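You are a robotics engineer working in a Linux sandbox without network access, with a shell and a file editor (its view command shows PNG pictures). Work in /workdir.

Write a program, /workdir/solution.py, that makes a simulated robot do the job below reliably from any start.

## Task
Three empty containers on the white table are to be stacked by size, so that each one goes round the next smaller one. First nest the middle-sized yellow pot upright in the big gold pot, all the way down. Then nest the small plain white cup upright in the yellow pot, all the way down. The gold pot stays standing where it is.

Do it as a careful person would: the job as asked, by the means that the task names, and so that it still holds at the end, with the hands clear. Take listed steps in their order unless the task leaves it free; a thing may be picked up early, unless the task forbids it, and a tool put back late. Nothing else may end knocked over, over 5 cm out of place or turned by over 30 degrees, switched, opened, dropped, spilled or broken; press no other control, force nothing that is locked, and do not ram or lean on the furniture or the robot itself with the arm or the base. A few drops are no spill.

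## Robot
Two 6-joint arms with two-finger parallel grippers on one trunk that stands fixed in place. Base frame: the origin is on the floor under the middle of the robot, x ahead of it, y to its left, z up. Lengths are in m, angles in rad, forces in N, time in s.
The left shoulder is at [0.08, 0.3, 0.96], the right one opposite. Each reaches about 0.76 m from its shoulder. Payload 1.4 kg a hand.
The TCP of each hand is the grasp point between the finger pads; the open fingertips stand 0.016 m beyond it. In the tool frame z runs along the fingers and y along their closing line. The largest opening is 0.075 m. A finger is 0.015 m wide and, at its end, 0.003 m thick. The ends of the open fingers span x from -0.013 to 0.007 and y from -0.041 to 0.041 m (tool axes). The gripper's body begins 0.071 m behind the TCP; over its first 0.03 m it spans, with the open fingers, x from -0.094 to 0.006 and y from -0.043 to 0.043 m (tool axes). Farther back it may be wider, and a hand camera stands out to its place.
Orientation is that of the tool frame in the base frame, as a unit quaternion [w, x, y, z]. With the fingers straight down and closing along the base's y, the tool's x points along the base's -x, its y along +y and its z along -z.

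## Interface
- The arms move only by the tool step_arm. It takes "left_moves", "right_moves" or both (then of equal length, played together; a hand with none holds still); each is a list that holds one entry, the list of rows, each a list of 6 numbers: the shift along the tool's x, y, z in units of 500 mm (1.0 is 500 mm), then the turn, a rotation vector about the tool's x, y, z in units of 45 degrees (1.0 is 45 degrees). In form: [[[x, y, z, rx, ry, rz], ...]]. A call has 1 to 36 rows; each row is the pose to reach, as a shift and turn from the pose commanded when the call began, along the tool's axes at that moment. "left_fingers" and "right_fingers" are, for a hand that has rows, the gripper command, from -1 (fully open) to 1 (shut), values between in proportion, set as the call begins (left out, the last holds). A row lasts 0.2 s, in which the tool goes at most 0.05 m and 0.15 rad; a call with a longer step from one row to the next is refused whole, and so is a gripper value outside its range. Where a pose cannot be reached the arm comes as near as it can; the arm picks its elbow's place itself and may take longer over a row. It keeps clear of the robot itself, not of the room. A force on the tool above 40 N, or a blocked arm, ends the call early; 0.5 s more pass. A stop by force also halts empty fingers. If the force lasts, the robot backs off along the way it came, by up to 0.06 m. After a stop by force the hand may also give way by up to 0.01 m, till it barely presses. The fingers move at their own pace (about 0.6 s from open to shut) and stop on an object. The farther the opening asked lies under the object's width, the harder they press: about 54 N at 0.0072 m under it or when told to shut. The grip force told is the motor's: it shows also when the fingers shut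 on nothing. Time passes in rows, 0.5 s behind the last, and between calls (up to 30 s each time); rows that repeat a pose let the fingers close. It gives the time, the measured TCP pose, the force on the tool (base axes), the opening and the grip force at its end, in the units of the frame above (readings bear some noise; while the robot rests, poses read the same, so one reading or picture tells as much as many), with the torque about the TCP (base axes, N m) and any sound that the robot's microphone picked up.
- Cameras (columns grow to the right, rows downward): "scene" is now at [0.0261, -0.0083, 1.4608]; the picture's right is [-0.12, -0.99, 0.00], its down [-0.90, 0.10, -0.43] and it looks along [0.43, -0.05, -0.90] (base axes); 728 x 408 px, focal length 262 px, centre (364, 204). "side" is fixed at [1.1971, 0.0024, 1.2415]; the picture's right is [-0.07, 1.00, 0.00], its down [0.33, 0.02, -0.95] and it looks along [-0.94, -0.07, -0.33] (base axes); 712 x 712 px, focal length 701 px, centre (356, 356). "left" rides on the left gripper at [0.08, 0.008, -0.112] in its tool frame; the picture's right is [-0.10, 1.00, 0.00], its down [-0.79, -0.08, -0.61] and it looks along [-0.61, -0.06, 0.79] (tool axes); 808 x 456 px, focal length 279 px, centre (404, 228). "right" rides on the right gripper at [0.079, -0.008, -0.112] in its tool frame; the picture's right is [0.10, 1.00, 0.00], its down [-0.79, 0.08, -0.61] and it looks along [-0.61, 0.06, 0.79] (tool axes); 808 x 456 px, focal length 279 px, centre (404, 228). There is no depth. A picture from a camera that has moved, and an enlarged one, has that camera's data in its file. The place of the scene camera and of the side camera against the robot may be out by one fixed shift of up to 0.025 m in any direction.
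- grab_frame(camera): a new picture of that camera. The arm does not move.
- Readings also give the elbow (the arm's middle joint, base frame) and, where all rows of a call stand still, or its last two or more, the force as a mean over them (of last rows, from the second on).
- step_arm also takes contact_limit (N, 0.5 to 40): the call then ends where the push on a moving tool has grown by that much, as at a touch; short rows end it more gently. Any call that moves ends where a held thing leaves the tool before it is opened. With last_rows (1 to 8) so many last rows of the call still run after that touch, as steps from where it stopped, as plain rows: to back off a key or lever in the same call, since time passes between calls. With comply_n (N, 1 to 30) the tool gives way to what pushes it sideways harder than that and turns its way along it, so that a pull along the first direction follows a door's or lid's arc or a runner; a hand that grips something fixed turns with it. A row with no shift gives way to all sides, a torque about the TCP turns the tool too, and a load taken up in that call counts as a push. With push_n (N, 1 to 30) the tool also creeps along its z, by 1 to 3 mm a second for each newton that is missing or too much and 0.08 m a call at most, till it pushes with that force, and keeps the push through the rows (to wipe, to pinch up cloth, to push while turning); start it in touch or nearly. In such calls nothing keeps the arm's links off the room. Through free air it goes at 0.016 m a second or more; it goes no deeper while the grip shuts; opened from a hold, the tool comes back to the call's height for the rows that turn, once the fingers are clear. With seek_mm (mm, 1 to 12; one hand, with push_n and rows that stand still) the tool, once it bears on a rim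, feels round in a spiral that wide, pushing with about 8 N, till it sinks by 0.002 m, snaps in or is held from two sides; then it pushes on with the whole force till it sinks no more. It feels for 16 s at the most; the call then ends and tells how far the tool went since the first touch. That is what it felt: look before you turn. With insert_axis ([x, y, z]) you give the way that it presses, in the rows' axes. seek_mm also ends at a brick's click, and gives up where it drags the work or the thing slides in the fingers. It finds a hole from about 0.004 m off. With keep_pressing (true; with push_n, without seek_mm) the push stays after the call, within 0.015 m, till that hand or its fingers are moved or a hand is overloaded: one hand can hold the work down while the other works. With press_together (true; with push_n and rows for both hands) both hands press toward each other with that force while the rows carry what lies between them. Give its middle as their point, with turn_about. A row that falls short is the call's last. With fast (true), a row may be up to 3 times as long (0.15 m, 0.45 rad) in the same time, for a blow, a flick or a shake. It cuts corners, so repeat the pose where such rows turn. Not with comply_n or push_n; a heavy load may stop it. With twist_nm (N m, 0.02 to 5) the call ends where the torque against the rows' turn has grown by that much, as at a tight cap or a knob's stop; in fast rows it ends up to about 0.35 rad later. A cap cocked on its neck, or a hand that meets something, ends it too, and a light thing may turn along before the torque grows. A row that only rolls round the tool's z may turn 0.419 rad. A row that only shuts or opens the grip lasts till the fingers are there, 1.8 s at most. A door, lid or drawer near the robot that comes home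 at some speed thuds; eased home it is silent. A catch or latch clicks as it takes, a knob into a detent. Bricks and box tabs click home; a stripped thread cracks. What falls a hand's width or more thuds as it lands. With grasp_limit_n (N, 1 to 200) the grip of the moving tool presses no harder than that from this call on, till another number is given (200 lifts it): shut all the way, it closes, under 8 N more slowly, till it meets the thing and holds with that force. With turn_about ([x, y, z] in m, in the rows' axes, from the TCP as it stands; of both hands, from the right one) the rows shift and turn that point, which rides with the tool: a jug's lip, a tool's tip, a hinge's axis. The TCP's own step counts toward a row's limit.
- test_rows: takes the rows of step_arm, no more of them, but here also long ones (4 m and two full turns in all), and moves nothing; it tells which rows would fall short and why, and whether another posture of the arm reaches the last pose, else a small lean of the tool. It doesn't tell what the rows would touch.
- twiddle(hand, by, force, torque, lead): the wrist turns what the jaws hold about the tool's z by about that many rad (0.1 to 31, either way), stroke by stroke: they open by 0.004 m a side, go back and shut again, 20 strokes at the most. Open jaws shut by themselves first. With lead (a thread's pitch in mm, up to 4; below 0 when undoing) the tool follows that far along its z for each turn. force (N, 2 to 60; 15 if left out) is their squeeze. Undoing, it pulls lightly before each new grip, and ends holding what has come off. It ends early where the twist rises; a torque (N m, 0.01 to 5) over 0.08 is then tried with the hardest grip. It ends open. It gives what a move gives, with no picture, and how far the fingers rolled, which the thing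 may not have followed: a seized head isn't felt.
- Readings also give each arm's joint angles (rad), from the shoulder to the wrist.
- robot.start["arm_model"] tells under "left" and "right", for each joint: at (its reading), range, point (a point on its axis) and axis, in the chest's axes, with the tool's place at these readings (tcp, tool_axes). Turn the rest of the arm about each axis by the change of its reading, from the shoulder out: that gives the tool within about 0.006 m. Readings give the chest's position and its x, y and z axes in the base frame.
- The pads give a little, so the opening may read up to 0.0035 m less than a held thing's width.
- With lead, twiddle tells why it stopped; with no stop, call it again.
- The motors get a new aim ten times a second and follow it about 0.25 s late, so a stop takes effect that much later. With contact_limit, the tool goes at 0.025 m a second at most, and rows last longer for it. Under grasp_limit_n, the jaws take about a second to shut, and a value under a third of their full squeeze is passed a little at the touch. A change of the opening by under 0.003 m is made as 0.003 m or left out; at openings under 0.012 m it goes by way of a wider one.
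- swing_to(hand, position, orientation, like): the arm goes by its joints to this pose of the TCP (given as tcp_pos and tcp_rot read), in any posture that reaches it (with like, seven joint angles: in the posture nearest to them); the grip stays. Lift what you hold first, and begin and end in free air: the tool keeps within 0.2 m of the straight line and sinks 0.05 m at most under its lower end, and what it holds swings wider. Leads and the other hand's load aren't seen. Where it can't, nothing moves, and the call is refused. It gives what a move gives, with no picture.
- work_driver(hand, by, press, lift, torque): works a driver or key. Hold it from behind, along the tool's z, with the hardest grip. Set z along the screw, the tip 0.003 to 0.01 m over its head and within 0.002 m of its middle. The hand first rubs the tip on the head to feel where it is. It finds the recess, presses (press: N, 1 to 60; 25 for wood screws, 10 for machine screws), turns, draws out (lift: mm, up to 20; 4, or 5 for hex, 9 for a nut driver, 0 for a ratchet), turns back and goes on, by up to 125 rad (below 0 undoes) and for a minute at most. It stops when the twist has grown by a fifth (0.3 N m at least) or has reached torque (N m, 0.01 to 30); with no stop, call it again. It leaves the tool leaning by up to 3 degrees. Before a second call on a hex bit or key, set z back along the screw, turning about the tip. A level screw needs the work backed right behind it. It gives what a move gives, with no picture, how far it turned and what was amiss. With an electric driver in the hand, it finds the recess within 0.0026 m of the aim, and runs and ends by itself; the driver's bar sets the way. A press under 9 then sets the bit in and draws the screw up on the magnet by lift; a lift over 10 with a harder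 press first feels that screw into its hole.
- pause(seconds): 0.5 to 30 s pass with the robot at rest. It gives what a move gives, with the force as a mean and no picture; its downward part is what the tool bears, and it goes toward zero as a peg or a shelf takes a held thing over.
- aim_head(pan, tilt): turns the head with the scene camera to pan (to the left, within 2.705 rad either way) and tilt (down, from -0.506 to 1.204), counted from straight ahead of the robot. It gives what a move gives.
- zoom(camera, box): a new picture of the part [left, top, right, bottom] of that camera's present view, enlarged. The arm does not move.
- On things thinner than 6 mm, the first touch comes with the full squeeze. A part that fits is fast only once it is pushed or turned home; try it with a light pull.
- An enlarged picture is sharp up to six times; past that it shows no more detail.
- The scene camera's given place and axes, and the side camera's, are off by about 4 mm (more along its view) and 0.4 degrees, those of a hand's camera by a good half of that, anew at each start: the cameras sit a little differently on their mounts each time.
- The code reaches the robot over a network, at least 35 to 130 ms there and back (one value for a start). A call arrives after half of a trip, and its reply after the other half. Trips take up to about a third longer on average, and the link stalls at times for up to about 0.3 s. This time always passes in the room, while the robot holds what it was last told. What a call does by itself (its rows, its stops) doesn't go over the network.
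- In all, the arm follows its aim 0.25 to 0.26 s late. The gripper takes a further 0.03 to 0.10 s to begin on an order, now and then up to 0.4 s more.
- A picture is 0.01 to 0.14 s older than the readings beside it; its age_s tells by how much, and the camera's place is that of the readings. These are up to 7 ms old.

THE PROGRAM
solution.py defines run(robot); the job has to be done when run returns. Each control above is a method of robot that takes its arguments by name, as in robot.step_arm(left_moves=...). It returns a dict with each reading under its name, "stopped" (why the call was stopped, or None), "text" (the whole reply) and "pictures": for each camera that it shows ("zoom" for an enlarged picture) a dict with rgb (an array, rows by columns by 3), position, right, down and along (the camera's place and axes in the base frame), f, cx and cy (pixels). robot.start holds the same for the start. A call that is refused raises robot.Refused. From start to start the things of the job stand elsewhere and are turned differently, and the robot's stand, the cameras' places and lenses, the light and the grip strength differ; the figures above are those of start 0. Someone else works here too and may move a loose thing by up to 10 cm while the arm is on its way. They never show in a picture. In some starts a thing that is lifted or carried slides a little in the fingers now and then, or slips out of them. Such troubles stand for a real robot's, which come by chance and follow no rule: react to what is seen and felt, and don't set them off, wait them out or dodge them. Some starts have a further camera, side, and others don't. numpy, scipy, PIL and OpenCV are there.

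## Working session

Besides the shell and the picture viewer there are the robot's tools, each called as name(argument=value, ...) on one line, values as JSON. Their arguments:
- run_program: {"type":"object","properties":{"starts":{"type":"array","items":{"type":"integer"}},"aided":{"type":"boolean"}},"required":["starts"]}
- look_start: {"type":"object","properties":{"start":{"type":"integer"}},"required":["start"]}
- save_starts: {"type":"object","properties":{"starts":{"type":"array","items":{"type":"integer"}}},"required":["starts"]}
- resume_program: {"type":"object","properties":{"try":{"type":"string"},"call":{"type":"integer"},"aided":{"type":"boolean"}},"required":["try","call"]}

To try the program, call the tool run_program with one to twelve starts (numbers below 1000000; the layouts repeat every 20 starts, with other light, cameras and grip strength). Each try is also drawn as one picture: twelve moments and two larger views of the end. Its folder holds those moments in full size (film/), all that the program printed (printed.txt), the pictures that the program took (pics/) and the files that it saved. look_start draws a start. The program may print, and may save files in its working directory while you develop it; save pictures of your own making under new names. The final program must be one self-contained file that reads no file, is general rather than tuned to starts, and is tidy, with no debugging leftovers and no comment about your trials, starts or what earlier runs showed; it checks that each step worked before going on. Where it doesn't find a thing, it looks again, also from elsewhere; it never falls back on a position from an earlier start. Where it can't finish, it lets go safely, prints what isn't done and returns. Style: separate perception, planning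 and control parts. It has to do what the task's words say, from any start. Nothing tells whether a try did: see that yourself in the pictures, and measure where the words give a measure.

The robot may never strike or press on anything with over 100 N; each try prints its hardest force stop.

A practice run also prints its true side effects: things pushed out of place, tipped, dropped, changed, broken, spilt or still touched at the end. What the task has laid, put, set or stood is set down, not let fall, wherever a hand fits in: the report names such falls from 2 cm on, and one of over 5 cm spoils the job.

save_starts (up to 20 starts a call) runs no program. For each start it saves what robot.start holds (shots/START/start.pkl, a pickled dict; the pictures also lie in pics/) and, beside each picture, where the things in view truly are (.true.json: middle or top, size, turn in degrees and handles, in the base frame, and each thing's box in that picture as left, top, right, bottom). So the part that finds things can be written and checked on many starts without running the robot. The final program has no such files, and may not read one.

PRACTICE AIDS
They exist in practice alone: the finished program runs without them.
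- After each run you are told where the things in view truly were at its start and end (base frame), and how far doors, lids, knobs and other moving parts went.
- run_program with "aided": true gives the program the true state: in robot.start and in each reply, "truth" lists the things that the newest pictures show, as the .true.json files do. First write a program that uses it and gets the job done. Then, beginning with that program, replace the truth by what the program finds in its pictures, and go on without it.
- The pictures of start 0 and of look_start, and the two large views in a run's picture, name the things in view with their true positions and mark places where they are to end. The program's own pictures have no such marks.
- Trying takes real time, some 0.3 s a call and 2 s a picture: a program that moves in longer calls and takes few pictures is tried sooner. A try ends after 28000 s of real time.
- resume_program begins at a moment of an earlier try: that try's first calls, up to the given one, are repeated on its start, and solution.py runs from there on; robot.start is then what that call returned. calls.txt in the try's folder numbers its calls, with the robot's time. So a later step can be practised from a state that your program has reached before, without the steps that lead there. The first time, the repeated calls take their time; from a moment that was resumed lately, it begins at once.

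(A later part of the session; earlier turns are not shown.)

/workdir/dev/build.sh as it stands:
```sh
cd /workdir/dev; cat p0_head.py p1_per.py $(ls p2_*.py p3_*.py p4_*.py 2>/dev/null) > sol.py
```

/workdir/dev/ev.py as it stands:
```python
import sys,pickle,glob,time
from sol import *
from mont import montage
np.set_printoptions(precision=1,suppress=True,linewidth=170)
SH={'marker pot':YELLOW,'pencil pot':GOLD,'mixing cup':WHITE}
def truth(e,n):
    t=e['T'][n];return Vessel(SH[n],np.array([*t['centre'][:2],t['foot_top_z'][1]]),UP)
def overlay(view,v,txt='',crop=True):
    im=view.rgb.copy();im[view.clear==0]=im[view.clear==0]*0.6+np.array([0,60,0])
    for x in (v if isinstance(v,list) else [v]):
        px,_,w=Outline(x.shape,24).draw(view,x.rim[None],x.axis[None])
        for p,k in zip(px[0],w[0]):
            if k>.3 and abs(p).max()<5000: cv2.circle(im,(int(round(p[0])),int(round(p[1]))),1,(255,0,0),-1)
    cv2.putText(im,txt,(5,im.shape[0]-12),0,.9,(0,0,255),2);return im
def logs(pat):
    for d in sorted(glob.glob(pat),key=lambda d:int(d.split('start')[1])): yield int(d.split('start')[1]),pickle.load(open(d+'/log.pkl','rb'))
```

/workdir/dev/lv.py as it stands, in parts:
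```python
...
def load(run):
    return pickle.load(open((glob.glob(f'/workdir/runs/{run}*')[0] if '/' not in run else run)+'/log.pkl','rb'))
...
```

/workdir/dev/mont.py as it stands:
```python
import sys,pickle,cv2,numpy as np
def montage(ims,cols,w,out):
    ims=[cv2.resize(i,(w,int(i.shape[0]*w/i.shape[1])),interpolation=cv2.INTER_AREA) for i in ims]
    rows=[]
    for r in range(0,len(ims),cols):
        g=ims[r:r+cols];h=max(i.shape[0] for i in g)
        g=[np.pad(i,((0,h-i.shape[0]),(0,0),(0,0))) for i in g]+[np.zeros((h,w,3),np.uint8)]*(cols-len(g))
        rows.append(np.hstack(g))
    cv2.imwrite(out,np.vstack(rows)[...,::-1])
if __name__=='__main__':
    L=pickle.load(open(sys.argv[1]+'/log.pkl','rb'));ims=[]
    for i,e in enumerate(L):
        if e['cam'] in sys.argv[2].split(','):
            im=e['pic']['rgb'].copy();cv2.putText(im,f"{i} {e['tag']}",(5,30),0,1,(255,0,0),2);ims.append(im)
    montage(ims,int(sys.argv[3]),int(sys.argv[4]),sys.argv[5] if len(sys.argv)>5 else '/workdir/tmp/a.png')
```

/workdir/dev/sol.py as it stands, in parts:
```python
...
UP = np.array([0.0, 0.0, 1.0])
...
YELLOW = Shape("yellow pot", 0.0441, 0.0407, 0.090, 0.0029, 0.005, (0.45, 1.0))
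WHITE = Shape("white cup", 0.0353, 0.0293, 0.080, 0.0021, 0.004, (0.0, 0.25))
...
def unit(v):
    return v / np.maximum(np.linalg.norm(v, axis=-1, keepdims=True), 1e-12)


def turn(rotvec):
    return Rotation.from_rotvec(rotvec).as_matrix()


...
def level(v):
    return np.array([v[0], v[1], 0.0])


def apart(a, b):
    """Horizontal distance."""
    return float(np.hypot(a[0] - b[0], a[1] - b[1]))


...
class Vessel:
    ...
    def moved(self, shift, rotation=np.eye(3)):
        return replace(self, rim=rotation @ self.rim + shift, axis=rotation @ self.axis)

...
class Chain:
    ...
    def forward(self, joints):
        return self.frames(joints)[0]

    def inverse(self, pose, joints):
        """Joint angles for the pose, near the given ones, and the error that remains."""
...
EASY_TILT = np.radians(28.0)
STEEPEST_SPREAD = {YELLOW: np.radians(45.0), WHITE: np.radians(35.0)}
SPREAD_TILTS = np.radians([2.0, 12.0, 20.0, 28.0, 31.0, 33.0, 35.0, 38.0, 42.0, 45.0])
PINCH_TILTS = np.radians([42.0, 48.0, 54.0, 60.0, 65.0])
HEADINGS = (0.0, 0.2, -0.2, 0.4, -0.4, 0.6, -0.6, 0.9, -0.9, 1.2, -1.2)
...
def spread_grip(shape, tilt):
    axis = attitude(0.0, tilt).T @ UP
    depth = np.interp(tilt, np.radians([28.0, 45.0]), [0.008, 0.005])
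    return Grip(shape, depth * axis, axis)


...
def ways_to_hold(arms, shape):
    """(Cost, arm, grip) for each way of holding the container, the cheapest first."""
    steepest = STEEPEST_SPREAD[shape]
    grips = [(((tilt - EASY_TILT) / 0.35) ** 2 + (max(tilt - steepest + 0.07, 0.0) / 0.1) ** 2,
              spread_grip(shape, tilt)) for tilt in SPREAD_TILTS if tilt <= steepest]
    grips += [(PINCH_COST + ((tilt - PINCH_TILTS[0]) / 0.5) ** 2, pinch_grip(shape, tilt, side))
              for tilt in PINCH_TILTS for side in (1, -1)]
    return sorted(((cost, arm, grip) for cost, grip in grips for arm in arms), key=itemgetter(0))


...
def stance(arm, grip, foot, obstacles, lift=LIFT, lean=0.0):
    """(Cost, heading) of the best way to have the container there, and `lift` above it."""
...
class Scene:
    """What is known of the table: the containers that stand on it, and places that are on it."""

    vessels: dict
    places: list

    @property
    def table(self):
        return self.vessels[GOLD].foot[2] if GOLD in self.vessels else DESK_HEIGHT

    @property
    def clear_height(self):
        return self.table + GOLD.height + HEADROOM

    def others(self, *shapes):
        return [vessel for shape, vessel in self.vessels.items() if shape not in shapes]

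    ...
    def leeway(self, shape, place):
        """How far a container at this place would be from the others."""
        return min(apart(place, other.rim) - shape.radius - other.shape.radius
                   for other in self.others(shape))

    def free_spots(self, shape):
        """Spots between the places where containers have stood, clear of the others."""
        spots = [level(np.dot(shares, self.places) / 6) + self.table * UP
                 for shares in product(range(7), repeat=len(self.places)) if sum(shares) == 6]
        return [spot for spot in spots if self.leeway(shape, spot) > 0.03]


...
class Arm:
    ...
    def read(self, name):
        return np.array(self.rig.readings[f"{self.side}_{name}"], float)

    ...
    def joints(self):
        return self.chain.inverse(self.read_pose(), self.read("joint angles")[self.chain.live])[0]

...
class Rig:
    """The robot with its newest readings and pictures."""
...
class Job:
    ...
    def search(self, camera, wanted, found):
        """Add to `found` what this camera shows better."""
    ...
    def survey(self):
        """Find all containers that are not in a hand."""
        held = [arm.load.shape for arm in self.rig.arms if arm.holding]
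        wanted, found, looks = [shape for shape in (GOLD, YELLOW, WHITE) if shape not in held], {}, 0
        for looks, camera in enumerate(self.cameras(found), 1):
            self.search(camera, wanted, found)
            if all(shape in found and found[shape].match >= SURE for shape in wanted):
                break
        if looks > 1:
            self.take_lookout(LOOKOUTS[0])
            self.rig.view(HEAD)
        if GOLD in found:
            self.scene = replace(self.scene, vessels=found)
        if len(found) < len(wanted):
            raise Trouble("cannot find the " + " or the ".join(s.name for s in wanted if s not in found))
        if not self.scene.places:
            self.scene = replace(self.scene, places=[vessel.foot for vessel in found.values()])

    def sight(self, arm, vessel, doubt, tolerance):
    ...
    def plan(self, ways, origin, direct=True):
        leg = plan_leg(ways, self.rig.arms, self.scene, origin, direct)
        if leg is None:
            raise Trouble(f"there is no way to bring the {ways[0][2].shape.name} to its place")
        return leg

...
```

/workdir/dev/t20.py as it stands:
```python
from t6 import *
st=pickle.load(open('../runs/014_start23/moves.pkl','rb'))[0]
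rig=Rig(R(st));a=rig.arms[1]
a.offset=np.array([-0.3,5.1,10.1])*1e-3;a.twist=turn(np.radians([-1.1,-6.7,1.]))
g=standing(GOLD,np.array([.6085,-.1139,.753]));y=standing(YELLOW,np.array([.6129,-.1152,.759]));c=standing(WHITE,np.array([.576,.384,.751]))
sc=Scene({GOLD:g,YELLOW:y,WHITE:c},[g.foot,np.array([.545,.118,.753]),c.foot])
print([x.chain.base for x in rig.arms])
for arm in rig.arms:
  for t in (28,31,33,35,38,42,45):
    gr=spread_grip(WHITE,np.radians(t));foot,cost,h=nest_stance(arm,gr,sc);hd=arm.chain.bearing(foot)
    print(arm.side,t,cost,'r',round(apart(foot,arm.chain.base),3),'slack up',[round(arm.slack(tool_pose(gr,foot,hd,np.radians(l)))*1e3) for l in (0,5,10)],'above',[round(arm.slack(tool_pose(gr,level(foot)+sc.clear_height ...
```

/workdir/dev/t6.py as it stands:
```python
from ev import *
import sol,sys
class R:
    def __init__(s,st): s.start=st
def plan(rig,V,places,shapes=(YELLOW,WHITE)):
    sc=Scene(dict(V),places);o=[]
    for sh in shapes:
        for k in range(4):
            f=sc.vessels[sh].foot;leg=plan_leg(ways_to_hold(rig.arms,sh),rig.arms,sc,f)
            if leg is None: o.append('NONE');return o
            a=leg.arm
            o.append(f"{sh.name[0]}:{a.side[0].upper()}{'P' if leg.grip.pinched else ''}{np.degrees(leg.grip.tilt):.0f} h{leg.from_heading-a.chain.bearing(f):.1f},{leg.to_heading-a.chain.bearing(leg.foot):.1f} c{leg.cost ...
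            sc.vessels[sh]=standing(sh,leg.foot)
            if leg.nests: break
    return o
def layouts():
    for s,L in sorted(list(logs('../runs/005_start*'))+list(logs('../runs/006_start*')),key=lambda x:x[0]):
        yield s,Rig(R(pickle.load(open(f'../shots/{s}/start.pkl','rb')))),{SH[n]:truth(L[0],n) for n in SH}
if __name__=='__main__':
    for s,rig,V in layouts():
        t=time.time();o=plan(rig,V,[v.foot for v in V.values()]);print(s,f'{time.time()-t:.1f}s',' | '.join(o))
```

View /workdir/tmp/a.png

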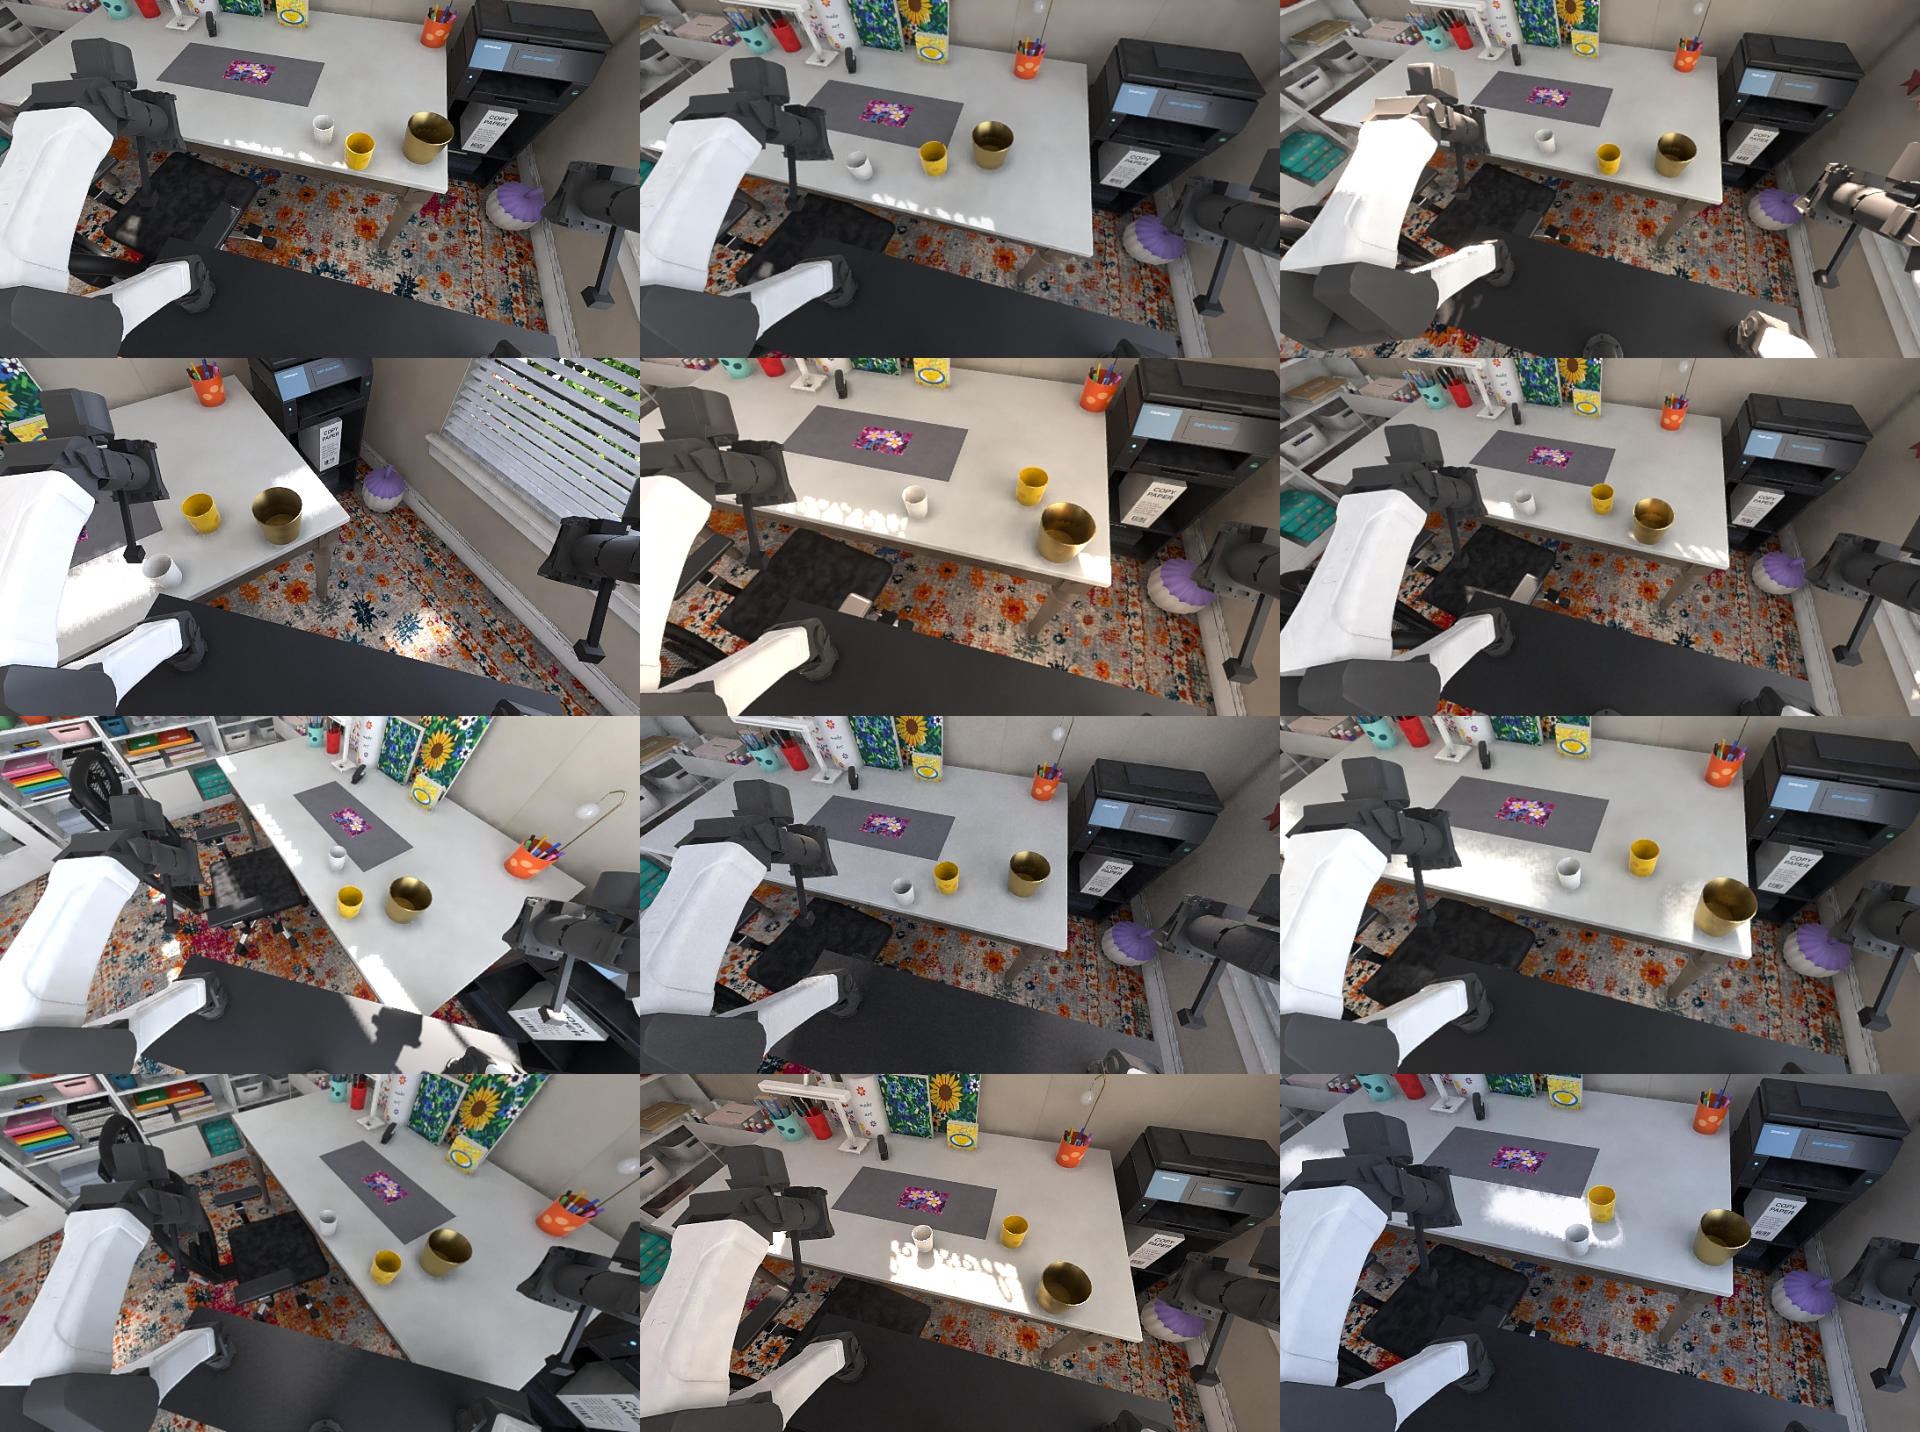

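```bash
cd /workdir/dev; cat >> t20.py <<'E'
for spot in sc.free_spots(WHITE):
    r=[apart(spot,x.chain.base) for x in rig.arms]
    if r[1]<.66:
        print(spot[:2]*1e3,np.array(r)*1e3,[[t for t in (28,31,33,35,38,42,45) if np.isfinite(stance(x,spread_grip(WHITE,np.radians(t)),spot,sc.others(WHITE))[0])] for x in rig.arms])
E
python t20.py | tail -8; cat t17.py; nproc; grep -h "tw\[" ../runs/014_*/dbg.txt | grep -v "tw\[0. 0. 0.\]" | grep " lower " | sed 's/.*off/off/' | awk 'NR%6==0' | head -40
```

```text
[545. 118.] [517.9 640.3] [[28, 31, 33, 35, 38, 42, 45], [45]]
[560.8 123.7] [530.8 655.9] [[28, 31, 33, 35, 38, 42, 45], []]
[555.6  79.3] [542.4 624.1] [[28, 31, 33, 35, 38, 42, 45], [42, 45]]
[571.3  85. ] [554.6 640.1] [[28, 31, 33, 35, 38, 42, 45], []]
[566.2  40.7] [568.6 610.1] [[28, 31, 33, 35, 38, 42, 45], [38, 42, 45]]
[587.1  90.7] [567.  656.1] [[28, 31, 33, 35, 38, 42, 45], []]
[581.9  46.4] [580.1 626.4] [[28, 31, 33, 35, 38, 42, 45], [42, 45]]
[597.7  52.1] [591.9 642.7] [[28, 31, 33, 35, 38, 42, 45], []]
from t6 import *
from multiprocessing import Pool
LL=list(layouts())
def one(i):
    s,rig,V=LL[i];P=[v.foot for v in V.values()];out=[]
    for sh in (WHITE,YELLOW,GOLD):
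        for a in np.arange(6)*np.pi/3:
            W=dict(V);W[sh]=V[sh].moved(.1*direction(a))
            if sh==WHITE: W[YELLOW]=standing(YELLOW,V[GOLD].seat)
            if Scene(W,P).leeway(sh,W[sh].rim)<.01: continue
            o=plan(rig,W,P,(WHITE,) if sh==WHITE else (YELLOW,WHITE))
            if 'NONE' in o or any('HIGH' in x and 'P' in x for x in o) or len(o)>4: out.append(f"{s} {sh.name} {np.round(W[sh].rim[:2]*100)} r{min(apart(W[sh].rim,x.chain.base) for x in rig.arms):.2f} lw{Scene(W,P).leeway(sh,W[sh].rim):.2f} {' | '.join(o)}")
    return out
for o in Pool(2).map(one,range(len(LL)),1): print(*o,sep='\n') if o else 0
2
off[ 13.8   1.6 -10.7] tw[ 1.5  0.3 -1.4]
off[-16.3  16.  -18.2] tw[-0.1  5.1 -0. ]
off[14.   7.1 -0.1] tw[-0.2 -2.8  0.1]
off[-9.8 17.7  1.2] tw[ 2.  -0.7 -2.9]
off[-6.1 17.2 -0.3] tw[ 1.6 -0.1 -2.7]
off[-14.  -24.3  -2.9] tw[ 1.5  0.3 -1. ]
off[-23.5   0.8  -9. ] tw[ 1.3  1.  -0.7]
off[-23.5  10.9  -4.5] tw[ 0.5  3.2 -0.4]
off[-0.1  3.1 -5.2] tw[-1.3  0.7  1.3]
off[-5.7 -8.4 -4.8] tw[-1.1 -0.7  0.6]
off[ -3.4 -12.6  -7.3] tw[-1.6 -0.4  0.9]
off[-14.2  -7.  -13.3] tw[ 0.7  1.1 -0.5]
off[-1.3  3.3  1.1] tw[-0.5  1.6  0.2]
```

```bash
cd /workdir/dev; mkdir -p old2; cp p?_*.py sol.py old2/; python - <<'E'
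import re
p=open('p2_plan.py').read()
p=p.replace('''STEEPEST_SPREAD = {YELLOW: np.radians(45.0), WHITE: np.radians(35.0)}
SPREAD_TILTS = np.radians([2.0, 12.0, 20.0, 28.0, 31.0, 33.0, 35.0, 38.0, 42.0, 45.0])
PINCH_TILTS = np.radians([42.0, 48.0, 54.0, 60.0, 65.0])''','''FIRM_TILT = {YELLOW: np.radians(41.0), WHITE: np.radians(31.0)}
SPREAD_TILTS = np.radians([2.0, 12.0, 20.0, 28.0, 31.0, 33.0, 35.0, 38.0, 42.0, 45.0, 48.0])
PINCH_TILTS = np.radians([42.0, 48.0, 54.0, 60.0, 65.0, 70.0])''')
p=p.replace('''    depth = np.interp(tilt, np.radians([28.0, 45.0]), [0.008, 0.005])
''','''    depth = np.interp(tilt - FIRM_TILT[shape], [-0.1, 0.2], [0.008, 0.003])
''')
p=p.replace('''    steepest = STEEPEST_SPREAD[shape]
    grips = [(((tilt - EASY_TILT) / 0.35) ** 2 + (max(tilt - steepest + 0.07, 0.0) / 0.1) ** 2,
              spread_grip(shape, tilt)) for tilt in SPREAD_TILTS if tilt <= steepest]
''','''    grips = [(((tilt - EASY_TILT) / 0.35) ** 2 + (max(tilt - FIRM_TILT[shape], 0.0) / 0.08) ** 2,
              spread_grip(shape, tilt)) for tilt in SPREAD_TILTS]
''')
p=p.replace('''    """What is known of the table: the containers that stand on it, and places that are on it."""

    vessels: dict
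    places: list
''','''    """The containers as they stand on the table now, and as they stood at first."""

    vessels: dict
    originals: list
''')
p=p.replace('''        """Spots between the places where containers have stood, clear of the others."""
        spots = [level(np.dot(shares, self.places) / 6) + self.table * UP
                 for shares in product(range(7), repeat=len(self.places)) if sum(shares) == 6]
        return [spot for spot in spots if self.leeway(shape, spot) > 0.03]
''','''        """Spots clear of the others, within the part of the table that the feet first spanned."""
        corners = [level(first.foot) - (first.shape.foot_radius - shape.foot_radius) * unit(level(first.foot))
                   for first in self.originals]
        spots = [np.dot(shares, corners) / 7 + self.table * UP
                 for shares in product(range(8), repeat=len(corners)) if sum(shares) == 7]
        return [spot for spot in spots if self.leeway(shape, spot) > 0.03]
''')
open('p2_plan.py','w').write(p)
p=open('p4_job.py').read()
p=p.replace('''        if not self.scene.places:
            self.scene = replace(self.scene, places=[vessel.foot for vessel in found.values()])
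''','''        if not self.scene.originals:
            self.scene = replace(self.scene, originals=list(found.values()))
''')
open('p4_job.py','w').write(p)
p=open('t6.py').read()
p=p.replace("[v.foot for v in V.values()]","list(V.values())")
open('t6.py','w').write(p)
E
bash build.sh; python t6.py
cat > t21.py <<'E'
from t6 import *
from multiprocessing import Pool
LL=list(layouts())
def one(i):
    s,rig,V=LL[i];P=list(V.values());out=[]
    for tw,dx,cal in ((-7,0,1),(0,.025,0),(-5,.01,1),(6,-.01,1)):
        for a in rig.arms: a.twist=turn(np.radians([0,tw,0]))
        W={k:v.moved(np.array([dx,0,0])) for k,v in V.items()}
        t=time.time();o=plan(rig,W,list(W.values()))
        out.append(f"{s} tw{tw} dx{dx} {time.time()-t:.1f}s {' | '.join(o)}")
    return out
for o in Pool(2).map(one,range(len(LL)),1): print(*o,sep='\n')
E
time python t21.py | sed 's/ h0.0,0.0//g'
```

```text
0 0.3s y:R42 h0.0,0.0 c0.8 N | w:L28 h0.0,0.0 c0.0 [45. 12.]low | w:R28 h0.0,0.0 c0.0 N
1 2.4s y:R42 h0.0,0.0 c0.5 N | w:L33 h0.0,0.0 c0.6 [58.  0.]low | w:R35 h0.0,0.0 c1.7 N
2 0.1s y:L35 h0.0,0.0 c0.2 N | w:L33 h0.0,0.0 c0.6 N
3 1.8s y:R42 h0.0,0.0 c0.7 N | w:L28 h0.0,0.0 c0.0 [53.  5.]low | w:R33 h0.0,0.0 c0.3 N
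4 0.1s y:L28 h0.0,0.0 c0.0 N | w:L28 h0.6,0.0 c0.7 N
5 0.5s y:R38 h0.0,0.0 c0.3 N | w:L28 h0.0,0.0 c0.0 [47.  6.]low | w:R28 h0.0,0.0 c0.0 N
6 3.8s y:RP60 h-0.2,0.0 c1.4 [52.  3.]low | y:R28 h0.0,0.0 c0.0 N | w:L28 h0.0,0.0 c0.0 [51.  3.]low | w:R28 h0.0,0.0 c0.0 N
7 0.1s y:L33 h0.0,0.0 c0.1 N | w:L31 h0.0,0.0 c0.0 N
8 2.9s y:R28 h0.0,0.0 c0.0 N | w:LP48 h0.0,0.0 c0.9 [53.  2.]low | w:R28 h0.0,0.0 c0.0 N
9 2.5s y:L28 h0.0,0.0 c0.0 [54.  7.]low | y:R35 h0.0,0.0 c0.2 N | w:L28 h0.0,0.0 c0.0 [53.  6.]low | w:R33 h0.0,0.0 c0.3 N
10 0.4s y:R35 h0.0,0.0 c0.2 N | w:L28 h0.0,0.0 c0.0 [49.  7.]low | w:R28 h0.0,0.0 c0.0 N
11 0.7s y:R35 h0.0,0.0 c0.1 N | w:L28 h0.0,0.0 c0.0 [52.  1.]low | w:R28 h0.0,0.0 c0.0 N
12 2.9s y:L38 h0.0,0.0 c0.4 [49.  5.]low | y:R28 h0.0,0.0 c0.0 N | w:L28 h0.0,0.0 c0.0 [48.  5.]low | w:R28 h0.0,0.0 c0.0 N
14 1.1s y:R35 h0.0,0.0 c0.1 N | w:L28 h0.0,0.0 c0.0 [52.  6.]low | w:R31 h0.0,0.0 c0.0 N
15 0.0s y:L28 h0.0,0.0 c0.0 N | w:L28 h0.0,0.0 c0.0 N
16 0.8s y:R28 h0.0,0.0 c0.0 N | w:L28 h0.0,0.0 c0.0 [52. -1.]low | w:R28 h0.0,0.0 c0.0 N
17 0.2s y:R38 h0.0,0.0 c0.3 N | w:L33 h0.0,0.0 c0.9 N
19 1.0s y:L33 h0.0,0.0 c0.1 [53. -2.]low | y:R28 h0.0,0.0 c0.0 N | w:L28 h0.0,0.0 c0.0 [51.  4.]low | w:R28 h0.0,0.0 c0.0 N
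0 tw-7 dx0 2.6s y:L38 c0.5 [47.  5.]low | y:R28 c0.0 N | w:L28 c0.0 [46.  5.]low | w:R28 c0.0 N
0 tw0 dx0.025 2.4s y:L38 c0.3 [56. -5.]low | y:R28 c0.0 N | w:L28 c0.0 [48.  4.]low | w:R28 c0.0 N
0 tw-5 dx0.01 2.7s y:L42 c0.5 [52. -2.]low | y:R28 c0.0 N | w:L28 c0.0 [47.  4.]low | w:R28 c0.0 N
0 tw6 dx-0.01 0.3s y:R35 c0.2 N | w:L28 c0.0 [44. 12.]low | w:R28 c0.0 N
1 tw-7 dx0 2.9s y:R45 c1.8 N | w:LP48 c0.8 [59. -2.]low | w:R38 c6.2 N
1 tw0 dx0.025 3.2s y:R42 c1.5 N | w:LP48 c0.8 [61. -2.]low | w:R38 c5.0 N
1 tw-5 dx0.01 2.8s y:R45 c1.9 N | w:LP48 c0.8 [60. -2.]low | w:R38 c6.4 N
1 tw6 dx-0.01 1.5s y:R33 c0.1 N | w:L28 c0.0 [57.  0.]low | w:R31 c0.0 N
2 tw-7 dx0 0.8s y:L42 c0.7 N | w:L35 c3.5 N
2 tw0 dx0.025 0.8s y:L42 c0.5 N | w:L35 c2.5 N
2 tw-5 dx0.01 1.0s y:L42 c0.7 N | w:L35 c3.6 N
2 tw6 dx-0.01 0.0s y:L28 c0.0 N | w:L28 c0.0 N
3 tw-7 dx0 4.0s y:L31 c0.0 [55.  6.]low | y:R42 c0.6 N | w:L31 h0.0,-0.2 c0.3 [54.  2.]low | w:R35 h-0.2,0.0 c1.6 N
3 tw0 dx0.025 3.0s y:L28 c0.0 [57.  6.]low | y:R42 c0.5 N | w:L31 h0.0,-0.2 c0.2 [57.  2.]low | w:R33 h-0.2,0.0 c0.9 N
3 tw-5 dx0.01 4.0s y:L31 c0.0 [56.  6.]low | y:R42 c0.6 N | w:L31 h0.0,-0.2 c0.3 [55.  2.]low | w:R35 h-0.2,0.0 c1.6 N
3 tw6 dx-0.01 1.1s y:R35 c0.2 N | w:L28 c0.0 [52.  5.]low | w:R28 c0.0 N
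4 tw-7 dx0 0.1s y:L28 c0.0 N | w:L28 h0.6,0.0 c0.7 N
4 tw0 dx0.025 0.1s y:L28 c0.0 N | w:L28 h0.6,0.0 c0.5 N
4 tw-5 dx0.01 0.1s y:L28 c0.0 N | w:L28 h0.6,0.0 c0.5 N
4 tw6 dx-0.01 0.1s y:L28 c0.0 N | w:L12 c0.9 N
5 tw-7 dx0 1.0s y:L28 c0.0 [49.  3.]low | y:R31 c0.0 N | w:L28 c0.0 [48.  3.]low | w:R28 c0.0 N
5 tw0 dx0.025 0.5s y:R42 c0.6 N | w:L28 c0.0 [49.  6.]low | w:R28 c0.0 N
5 tw-5 dx0.01 0.9s y:L28 c0.0 [50.  3.]low | y:R31 c0.0 N | w:L28 c0.0 [49.  3.]low | w:R28 c0.0 N
5 tw6 dx-0.01 0.3s y:R31 c0.0 N | w:L28 c0.0 [45. 13.]low | w:R28 c0.0 N
6 tw-7 dx0 3.9s y:RP65 h-0.2,0.0 c1.7 [52.  3.]low | y:R35 c0.1 N | w:L28 c0.0 [51.  3.]low | w:R31 c0.2 N
6 tw0 dx0.025 3.8s y:RP65 h-0.2,0.0 c1.6 [55.  3.]low | y:R33 c0.1 N | w:L28 c0.0 [54.  3.]low | w:R31 c0.0 N
6 tw-5 dx0.01 3.7s y:RP65 h-0.2,0.0 c1.7 [53.  3.]low | y:R35 c0.1 N | w:L28 c0.0 [52.  3.]low | w:R31 c0.2 N
6 tw6 dx-0.01 4.8s y:RP48 h-0.2,0.0 c1.2 [51.  3.]low | y:R28 c0.0 N | w:L28 c0.0 [50.  3.]low | w:R28 c0.0 N
7 tw-7 dx0 1.2s y:L38 c0.4 N | w:L35 c1.5 N
7 tw0 dx0.025 0.2s y:L38 c0.2 N | w:L33 c0.8 N
7 tw-5 dx0.01 1.2s y:L38 c0.5 N | w:L35 c1.5 N
7 tw6 dx-0.01 0.0s y:L28 c0.0 N | w:L28 c0.0 N
8 tw-7 dx0 3.2s y:R28 c0.0 N | w:LP54 h0.2,0.0 c1.0 [47.  2.]low | w:R28 c0.0 N
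8 tw0 dx0.025 3.3s y:R28 c0.0 N | w:LP54 h-0.2,0.0 c1.0 [49.  2.]low | w:R28 c0.0 N
8 tw-5 dx0.01 3.3s y:R28 c0.0 N | w:LP54 h0.2,0.0 c1.0 [48.  2.]low | w:R28 c0.0 N
8 tw6 dx-0.01 2.3s y:R28 c0.0 N | w:LP42 c0.8 [56.  0.]low | w:R28 c0.0 N
9 tw-7 dx0 3.4s y:L28 c0.0 [54.  7.]low | y:R42 c0.6 N | w:L31 h0.0,-0.2 c0.2 [54.  3.]low | w:R35 h-0.2,0.0 c1.9 N
9 tw0 dx0.025 3.4s y:L28 c0.0 [56.  7.]low | y:R42 c0.5 N | w:L28 c0.0 [55.  6.]low | w:R35 c1.4 N
9 tw-5 dx0.01 3.4s y:L28 c0.0 [55.  7.]low | y:R42 c0.6 N | w:L31 h0.0,-0.2 c0.2 [55.  3.]low | w:R35 h-0.2,0.0 c1.9 N
9 tw6 dx-0.01 0.5s y:L42 c0.8 N | w:L28 c0.0 [51.  8.]low | w:R28 c0.0 N
10 tw-7 dx0 1.4s y:R42 c0.6 N | w:L28 c0.0 [49.  5.]low | w:R31 c0.3 N
10 tw0 dx0.025 1.0s y:R42 c0.5 N | w:L28 c0.0 [51.  7.]low | w:R31 c0.1 N
10 tw-5 dx0.01 1.3s y:R42 c0.6 N | w:L28 c0.0 [50.  5.]low | w:R31 c0.2 N
10 tw6 dx-0.01 0.1s y:R28 c0.0 N | w:L31 c0.0 N
11 tw-7 dx0 1.1s y:R42 c0.5 N | w:L28 c0.0 [49.  2.]low | w:R28 c0.0 N
11 tw0 dx0.025 1.1s y:R38 c0.3 N | w:L28 c0.0 [52.  2.]low | w:R28 c0.0 N
11 tw-5 dx0.01 1.2s y:R42 c0.5 N | w:L28 c0.0 [50.  2.]low | w:R28 c0.0 N
11 tw6 dx-0.01 0.4s y:R28 c0.0 N | w:L28 c0.0 [52.  5.]low | w:R28 c0.0 N
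12 tw-7 dx0 3.0s y:LP48 c0.8 [48. -1.]low | y:R28 c0.0 N | w:L28 c0.0 [47. -1.]low | w:R28 c0.0 N
12 tw0 dx0.025 3.1s y:LP48 c0.8 [51. -1.]low | y:R28 c0.0 N | w:L28 c0.0 [50.  5.]low | w:R28 c0.0 N
12 tw-5 dx0.01 2.9s y:LP48 c0.8 [49. -1.]low | y:R28 c0.0 N | w:L28 c0.0 [48. -1.]low | w:R28 c0.0 N
12 tw6 dx-0.01 0.4s y:R38 c0.3 N | w:L28 c0.0 [48. 11.]low | w:R28 c0.0 N
14 tw-7 dx0 1.6s y:R42 c0.5 N | w:L28 c0.0 [52.  5.]low | w:R33 h-0.2,0.0 c0.9 N
14 tw0 dx0.025 1.3s y:R38 c0.4 N | w:L28 c0.0 [54.  5.]low | w:R33 h-0.2,0.0 c0.4 N
14 tw-5 dx0.01 1.4s y:R42 c0.5 N | w:L28 c0.0 [53.  5.]low | w:R33 c0.9 N
14 tw6 dx-0.01 0.4s y:R28 c0.0 N | w:L28 c0.0 [50.  8.]low | w:R28 c0.0 N
15 tw-7 dx0 0.1s y:L31 c0.0 N | w:L31 c0.0 N
15 tw0 dx0.025 0.0s y:L28 c0.0 N | w:L28 c0.0 N
15 tw-5 dx0.01 0.1s y:L31 c0.0 N | w:L31 c0.0 N
15 tw6 dx-0.01 0.0s y:L28 c0.0 N | w:L28 c0.0 N
16 tw-7 dx0 1.5s y:R28 c0.0 N | w:L31 c0.2 [48. -2.]low | w:R28 c0.0 N
16 tw0 dx0.025 1.5s y:R28 c0.0 N | w:L31 c0.0 [46. -9.]low | w:R28 c0.0 N
16 tw-5 dx0.01 1.6s y:R28 c0.0 N | w:L31 c0.2 [45. -9.]low | w:R28 c0.0 N
16 tw6 dx-0.01 0.4s y:R28 c0.0 N | w:L28 c0.0 [55. -3.]low | w:R28 c0.0 N
17 tw-7 dx0 1.6s y:R42 c1.1 N | w:L28 c0.0 [43.  1.]low | w:R28 c0.0 N
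17 tw0 dx0.025 0.4s y:R42 c0.7 N | w:L28 c0.0 [48.  8.]low | w:R28 c0.0 N
17 tw-5 dx0.01 1.9s y:R42 c1.1 N | w:L28 c0.0 [44.  1.]low | w:R28 c0.0 N
17 tw6 dx-0.01 0.1s y:R31 c0.0 N | w:L31 c0.0 N
19 tw-7 dx0 2.4s y:L38 c0.6 [53. -2.]low | y:R31 c0.0 N | w:L31 c0.1 [52. -2.]low | w:R28 c0.0 N
19 tw0 dx0.025 2.0s y:L38 c0.5 [55. -2.]low | y:R28 c0.0 N | w:L28 c0.0 [53.  4.]low | w:R31 c0.0 N
19 tw-5 dx0.01 2.4s y:L38 c0.7 [54. -2.]low | y:R31 c0.0 N | w:L31 c0.1 [53. -2.]low | w:R28 c0.0 N
19 tw6 dx-0.01 0.4s y:L28 c0.0 [51.  4.]low | y:R28 c0.0 N | w:L28 c0.0 [49.  9.]low | w:R28 c0.0 N
real	1m2.058s
user	1m55.837s
sys	0m0.184s
```

```bash
cd /workdir/dev; cat mot.py | head -60; grep -h "settle\| lower " ../runs/014_*/dbg.txt | head -0; for d in ../runs/014_*; do python - "$d" <<'E'
import sys,re,numpy as np
L=[l for l in open(sys.argv[1]+'/dbg.txt') if ' settle at' in l or ' lower at' in l]
e=np.array([[float(x) for x in re.search(r'err\[(.*?)\]',l).group(1).split()] for l in L])
print(sys.argv[1][-8:],len(L),'rms',np.sqrt((e**2).mean(0)).round(1),'max',abs(e).max(0))
E
done
```

```text
import numpy as np
from scipy.spatial.transform import Rotation
UP = np.array([0.0, 0.0, 1.0])
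def unit(v): return v / np.linalg.norm(v, axis=-1, keepdims=True)
def turn(rotvec): return Rotation.from_rotvec(rotvec).as_matrix()
def turn_of(matrix): return Rotation.from_matrix(matrix).as_rotvec()
def attitude(heading, tilt):
    ahead = np.array([np.cos(heading), np.sin(heading), 0.0])
    z = ahead * np.sin(tilt) - UP * np.cos(tilt)
    y = np.cross(UP, ahead)
    return np.column_stack([np.cross(y, z), y, z])
class Chain:
    def __init__(self, start, side):
        model = start["arm_model"][side]
        chest, origin = np.array(start["chest axes"]).T, np.array(start["chest position"])
        self.live = np.linalg.norm(model["axis"], axis=1) > 0.5
        self.rest = np.array(model["at"])[self.live]
        self.limits = np.array(model["range"])[self.live]
        self.points = np.array(model["point"])[self.live] @ chest.T + origin
        self.axes = unit(np.array(model["axis"])[self.live] @ chest.T)
        self.tcp = chest @ model["tcp"] + origin
        self.tool = Rotation.from_matrix(chest @ np.array(model["tool_axes"]).T).as_matrix()
    def forward(self, q):
        rot, shift, points, axes = np.eye(3), np.zeros(3), [], []
        for point, axis, step in zip(self.points, self.axes, turn(self.axes * (q - self.rest)[:, None])):
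            points.append(rot @ point + shift); axes.append(rot @ axis)
            shift = shift + rot @ (point - step @ point); rot = rot @ step
        return rot @ self.tcp + shift, rot @ self.tool, np.array(points), np.array(axes)
    def inverse(self, p, R, q):
        for _ in range(40):
            at, rot, points, axes = self.forward(q)
            error = np.r_[p - at, 0.2 * turn_of(R @ rot.T)]
            if np.linalg.norm(error) < 5e-5: break
            J = np.vstack([np.cross(axes, at - points).T, 0.2 * axes.T])
            step = J.T @ np.linalg.solve(J @ J.T + 2e-5 * np.eye(6), error)
            q = np.clip(q + step / max(1.0, np.abs(step).max() / 0.2), self.limits[:,0]+.02,self.limits[:,1]-.02)
        return q, np.linalg.norm(error)
FRICTION=np.array([4,12,8,6,6,5.5])*1e-3
def follow(h,a,way,speed=.03,gap=None,hold=1,**kw):
    if not hasattr(h,'lag'): h.lag={s:np.zeros(6) for s in('left','right')};h.ch={s:Chain(h.robot.start,s) for s in('left','right')}
    ch=h.ch[a];p,R=h.pose(a)
    q,_=ch.inverse(p,R,np.array(h.r[a+'_joint angles'])[ch.live])
    way=[(p,R)]+[(np.array(x),y) for x,y in way]
    L=[max(np.linalg.norm(b[0]-c[0])/speed,np.linalg.norm(turn_of(b[1].T@c[1]))/.11,1e-6) for b,c in zip(way,way[1:])]
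    S=np.r_[0,np.cumsum(L)];n=int(np.clip(np.ceil(1.5*S[-1]),2,34))
    lead=h.lag[a];cp,cR=ch.forward(q+lead)[:2];rows=[]
    for u in np.arange(1,n+1)/n:
        s=S[-1]*u*u*(3-2*u);i=min(np.searchsorted(S,s,side='right')-1,len(L)-1);f=(s-S[i])/L[i]
        pp=way[i][0]+(way[i+1][0]-way[i][0])*f;RR=way[i][1]@turn(f*turn_of(way[i][1].T@way[i+1][1]))
        q2,e=ch.inverse(pp,RR,q)
        if e>1e-3: print('   unreachable',e)
        lead=np.clip(lead+8*(q2-q),-FRICTION,FRICTION);q=q2
        tp,tR=ch.forward(q+lead)[:2]
        rows.append([float(x) for x in np.r_[cR.T@(tp-cp)/.5,turn_of(cR.T@tR)/(np.pi/4)]])
    k={a+'_moves':[rows+rows[-1:]*hold]}
    if gap is not None:k[a+'_fingers']=float(1-gap/.0375)
    h.r=h.robot.step_arm(**k,**kw);h.upd(h.r)
    p1,R1=h.pose(a);qm,_=ch.inverse(p1,R1,q)
    h.lag[a]=np.clip(q+lead-qm,-FRICTION,FRICTION)
    print(f"  {a} t={h.r['time']} err",np.round((p1-way[-1][0])*1e3,1),np.round(np.degrees(turn_of(R1@way[-1][1].T)),1),'F',h.r[a+'_wrist_force'],'gap',h.r[a+'_finger_gap'],h.r[a+'_gripper_force'],h.r['stopped'] or '',[l for l in h.r['text'].split('\n') if 'sound' in l or 'hear' in l or 'short' in l] or '')
_start21 22 rms [1.8 1.3 5.2] max [ 5.4  2.7 16. ]
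_start22 14 rms [2.3 1.1 4. ] max [4.2 1.8 9.1]
_start23 13 rms [3.1 2.6 6.3] max [ 5.5  4.4 10.4]
_start24 14 rms [1.9 0.9 2.6] max [4.5 1.8 5.7]
_start26 26 rms [2.1 1.2 5.5] max [ 5.7  3.  21.1]
_start27 15 rms [2.4 1.2 5.9] max [ 6.4  2.5 15.3]
_start28 24 rms [1.8 2.1 4.7] max [4.4 4.8 9. ]
_start29 26 rms [2.2 1.8 5. ] max [ 5.2  5.  14.6]
_start32 34 rms [2.2 1.8 6. ] max [ 5.8  4.  16. ]
_start36 20 rms [2.3 1.5 3.3] max [5.4 3.  9.1]
_start37 20 rms [2.  1.2 3.6] max [6.1 3.2 8. ]
_start39 24 rms [1.8 1.5 5.2] max [ 5.2  3.7 15.8]
```

```bash
cd /workdir/dev; cat > t22.py <<'E'
from ev import *
import matplotlib;matplotlib.use('Agg')
import matplotlib.pyplot as plt
class R:
    def __init__(s,st): s.start=st
def data(d):
    st,moves=pickle.load(open(d+'/moves.pkl','rb'));rig=Rig(R(st));out=[]
    cmd={a.side:a.chain.forward(a.aim) for a in rig.arms};q={a.side:a.aim for a in rig.arms};m={a.side:a.aim for a in rig.arms}
    for k,r in moves:
        rig.readings=r
        for a in rig.arms:
            if a.side+'_moves' not in k: continue
            p,Rm=cmd[a.side];Q=[q[a.side]]
            for row in k[a.side+'_moves'][0]:
                row=np.array(row);pose=(p+Rm@row[:3]*.5,Rm@turn(row[3:]*np.pi/4));Q.append(a.chain.inverse(pose,Q[-1])[0])
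            cmd[a.side]=pose;q[a.side]=Q[-1];me=a.joints()
            out.append(dict(side=a.side,Q=np.array(Q),m0=m[a.side],m1=me,gap=r[a.side+'_finger_gap'],pose=pose,t=r['time'],F=r[a.side+'_wrist_force']));m[a.side]=me
    return out
if __name__=='__main__':
    fig,ax=plt.subplots(4,3,figsize=(20,16))
    for d,x in zip(sorted(glob.glob('../runs/014_*')),ax.ravel()):
        D=data(d)
        for side,mk in (('left','o'),('right','x')):
            for j,c in ((1,'r'),(2,'g'),(3,'b')):
                E=[e for e in D if e['side']==side]
                x.plot([np.arcsinh((e['m1']-e['m0'])[j]*1e3/5) for e in E],[(e['Q'][-1]-e['m1'])[j]*1e3 for e in E],c+mk,ms=5)
        x.set_title(d[-7:]);x.grid();x.set_ylim(-35,35)
    plt.tight_layout();plt.savefig('/workdir/tmp/a.png',dpi=80)
E
python t22.py
```

```text
Traceback (most recent call last):
  File "/workdir/dev/t22.py", line 2, in <module>
    import matplotlib;matplotlib.use('Agg')
    ^^^^^^^^^^^^^^^^^
ModuleNotFoundError: No module named 'matplotlib'
```

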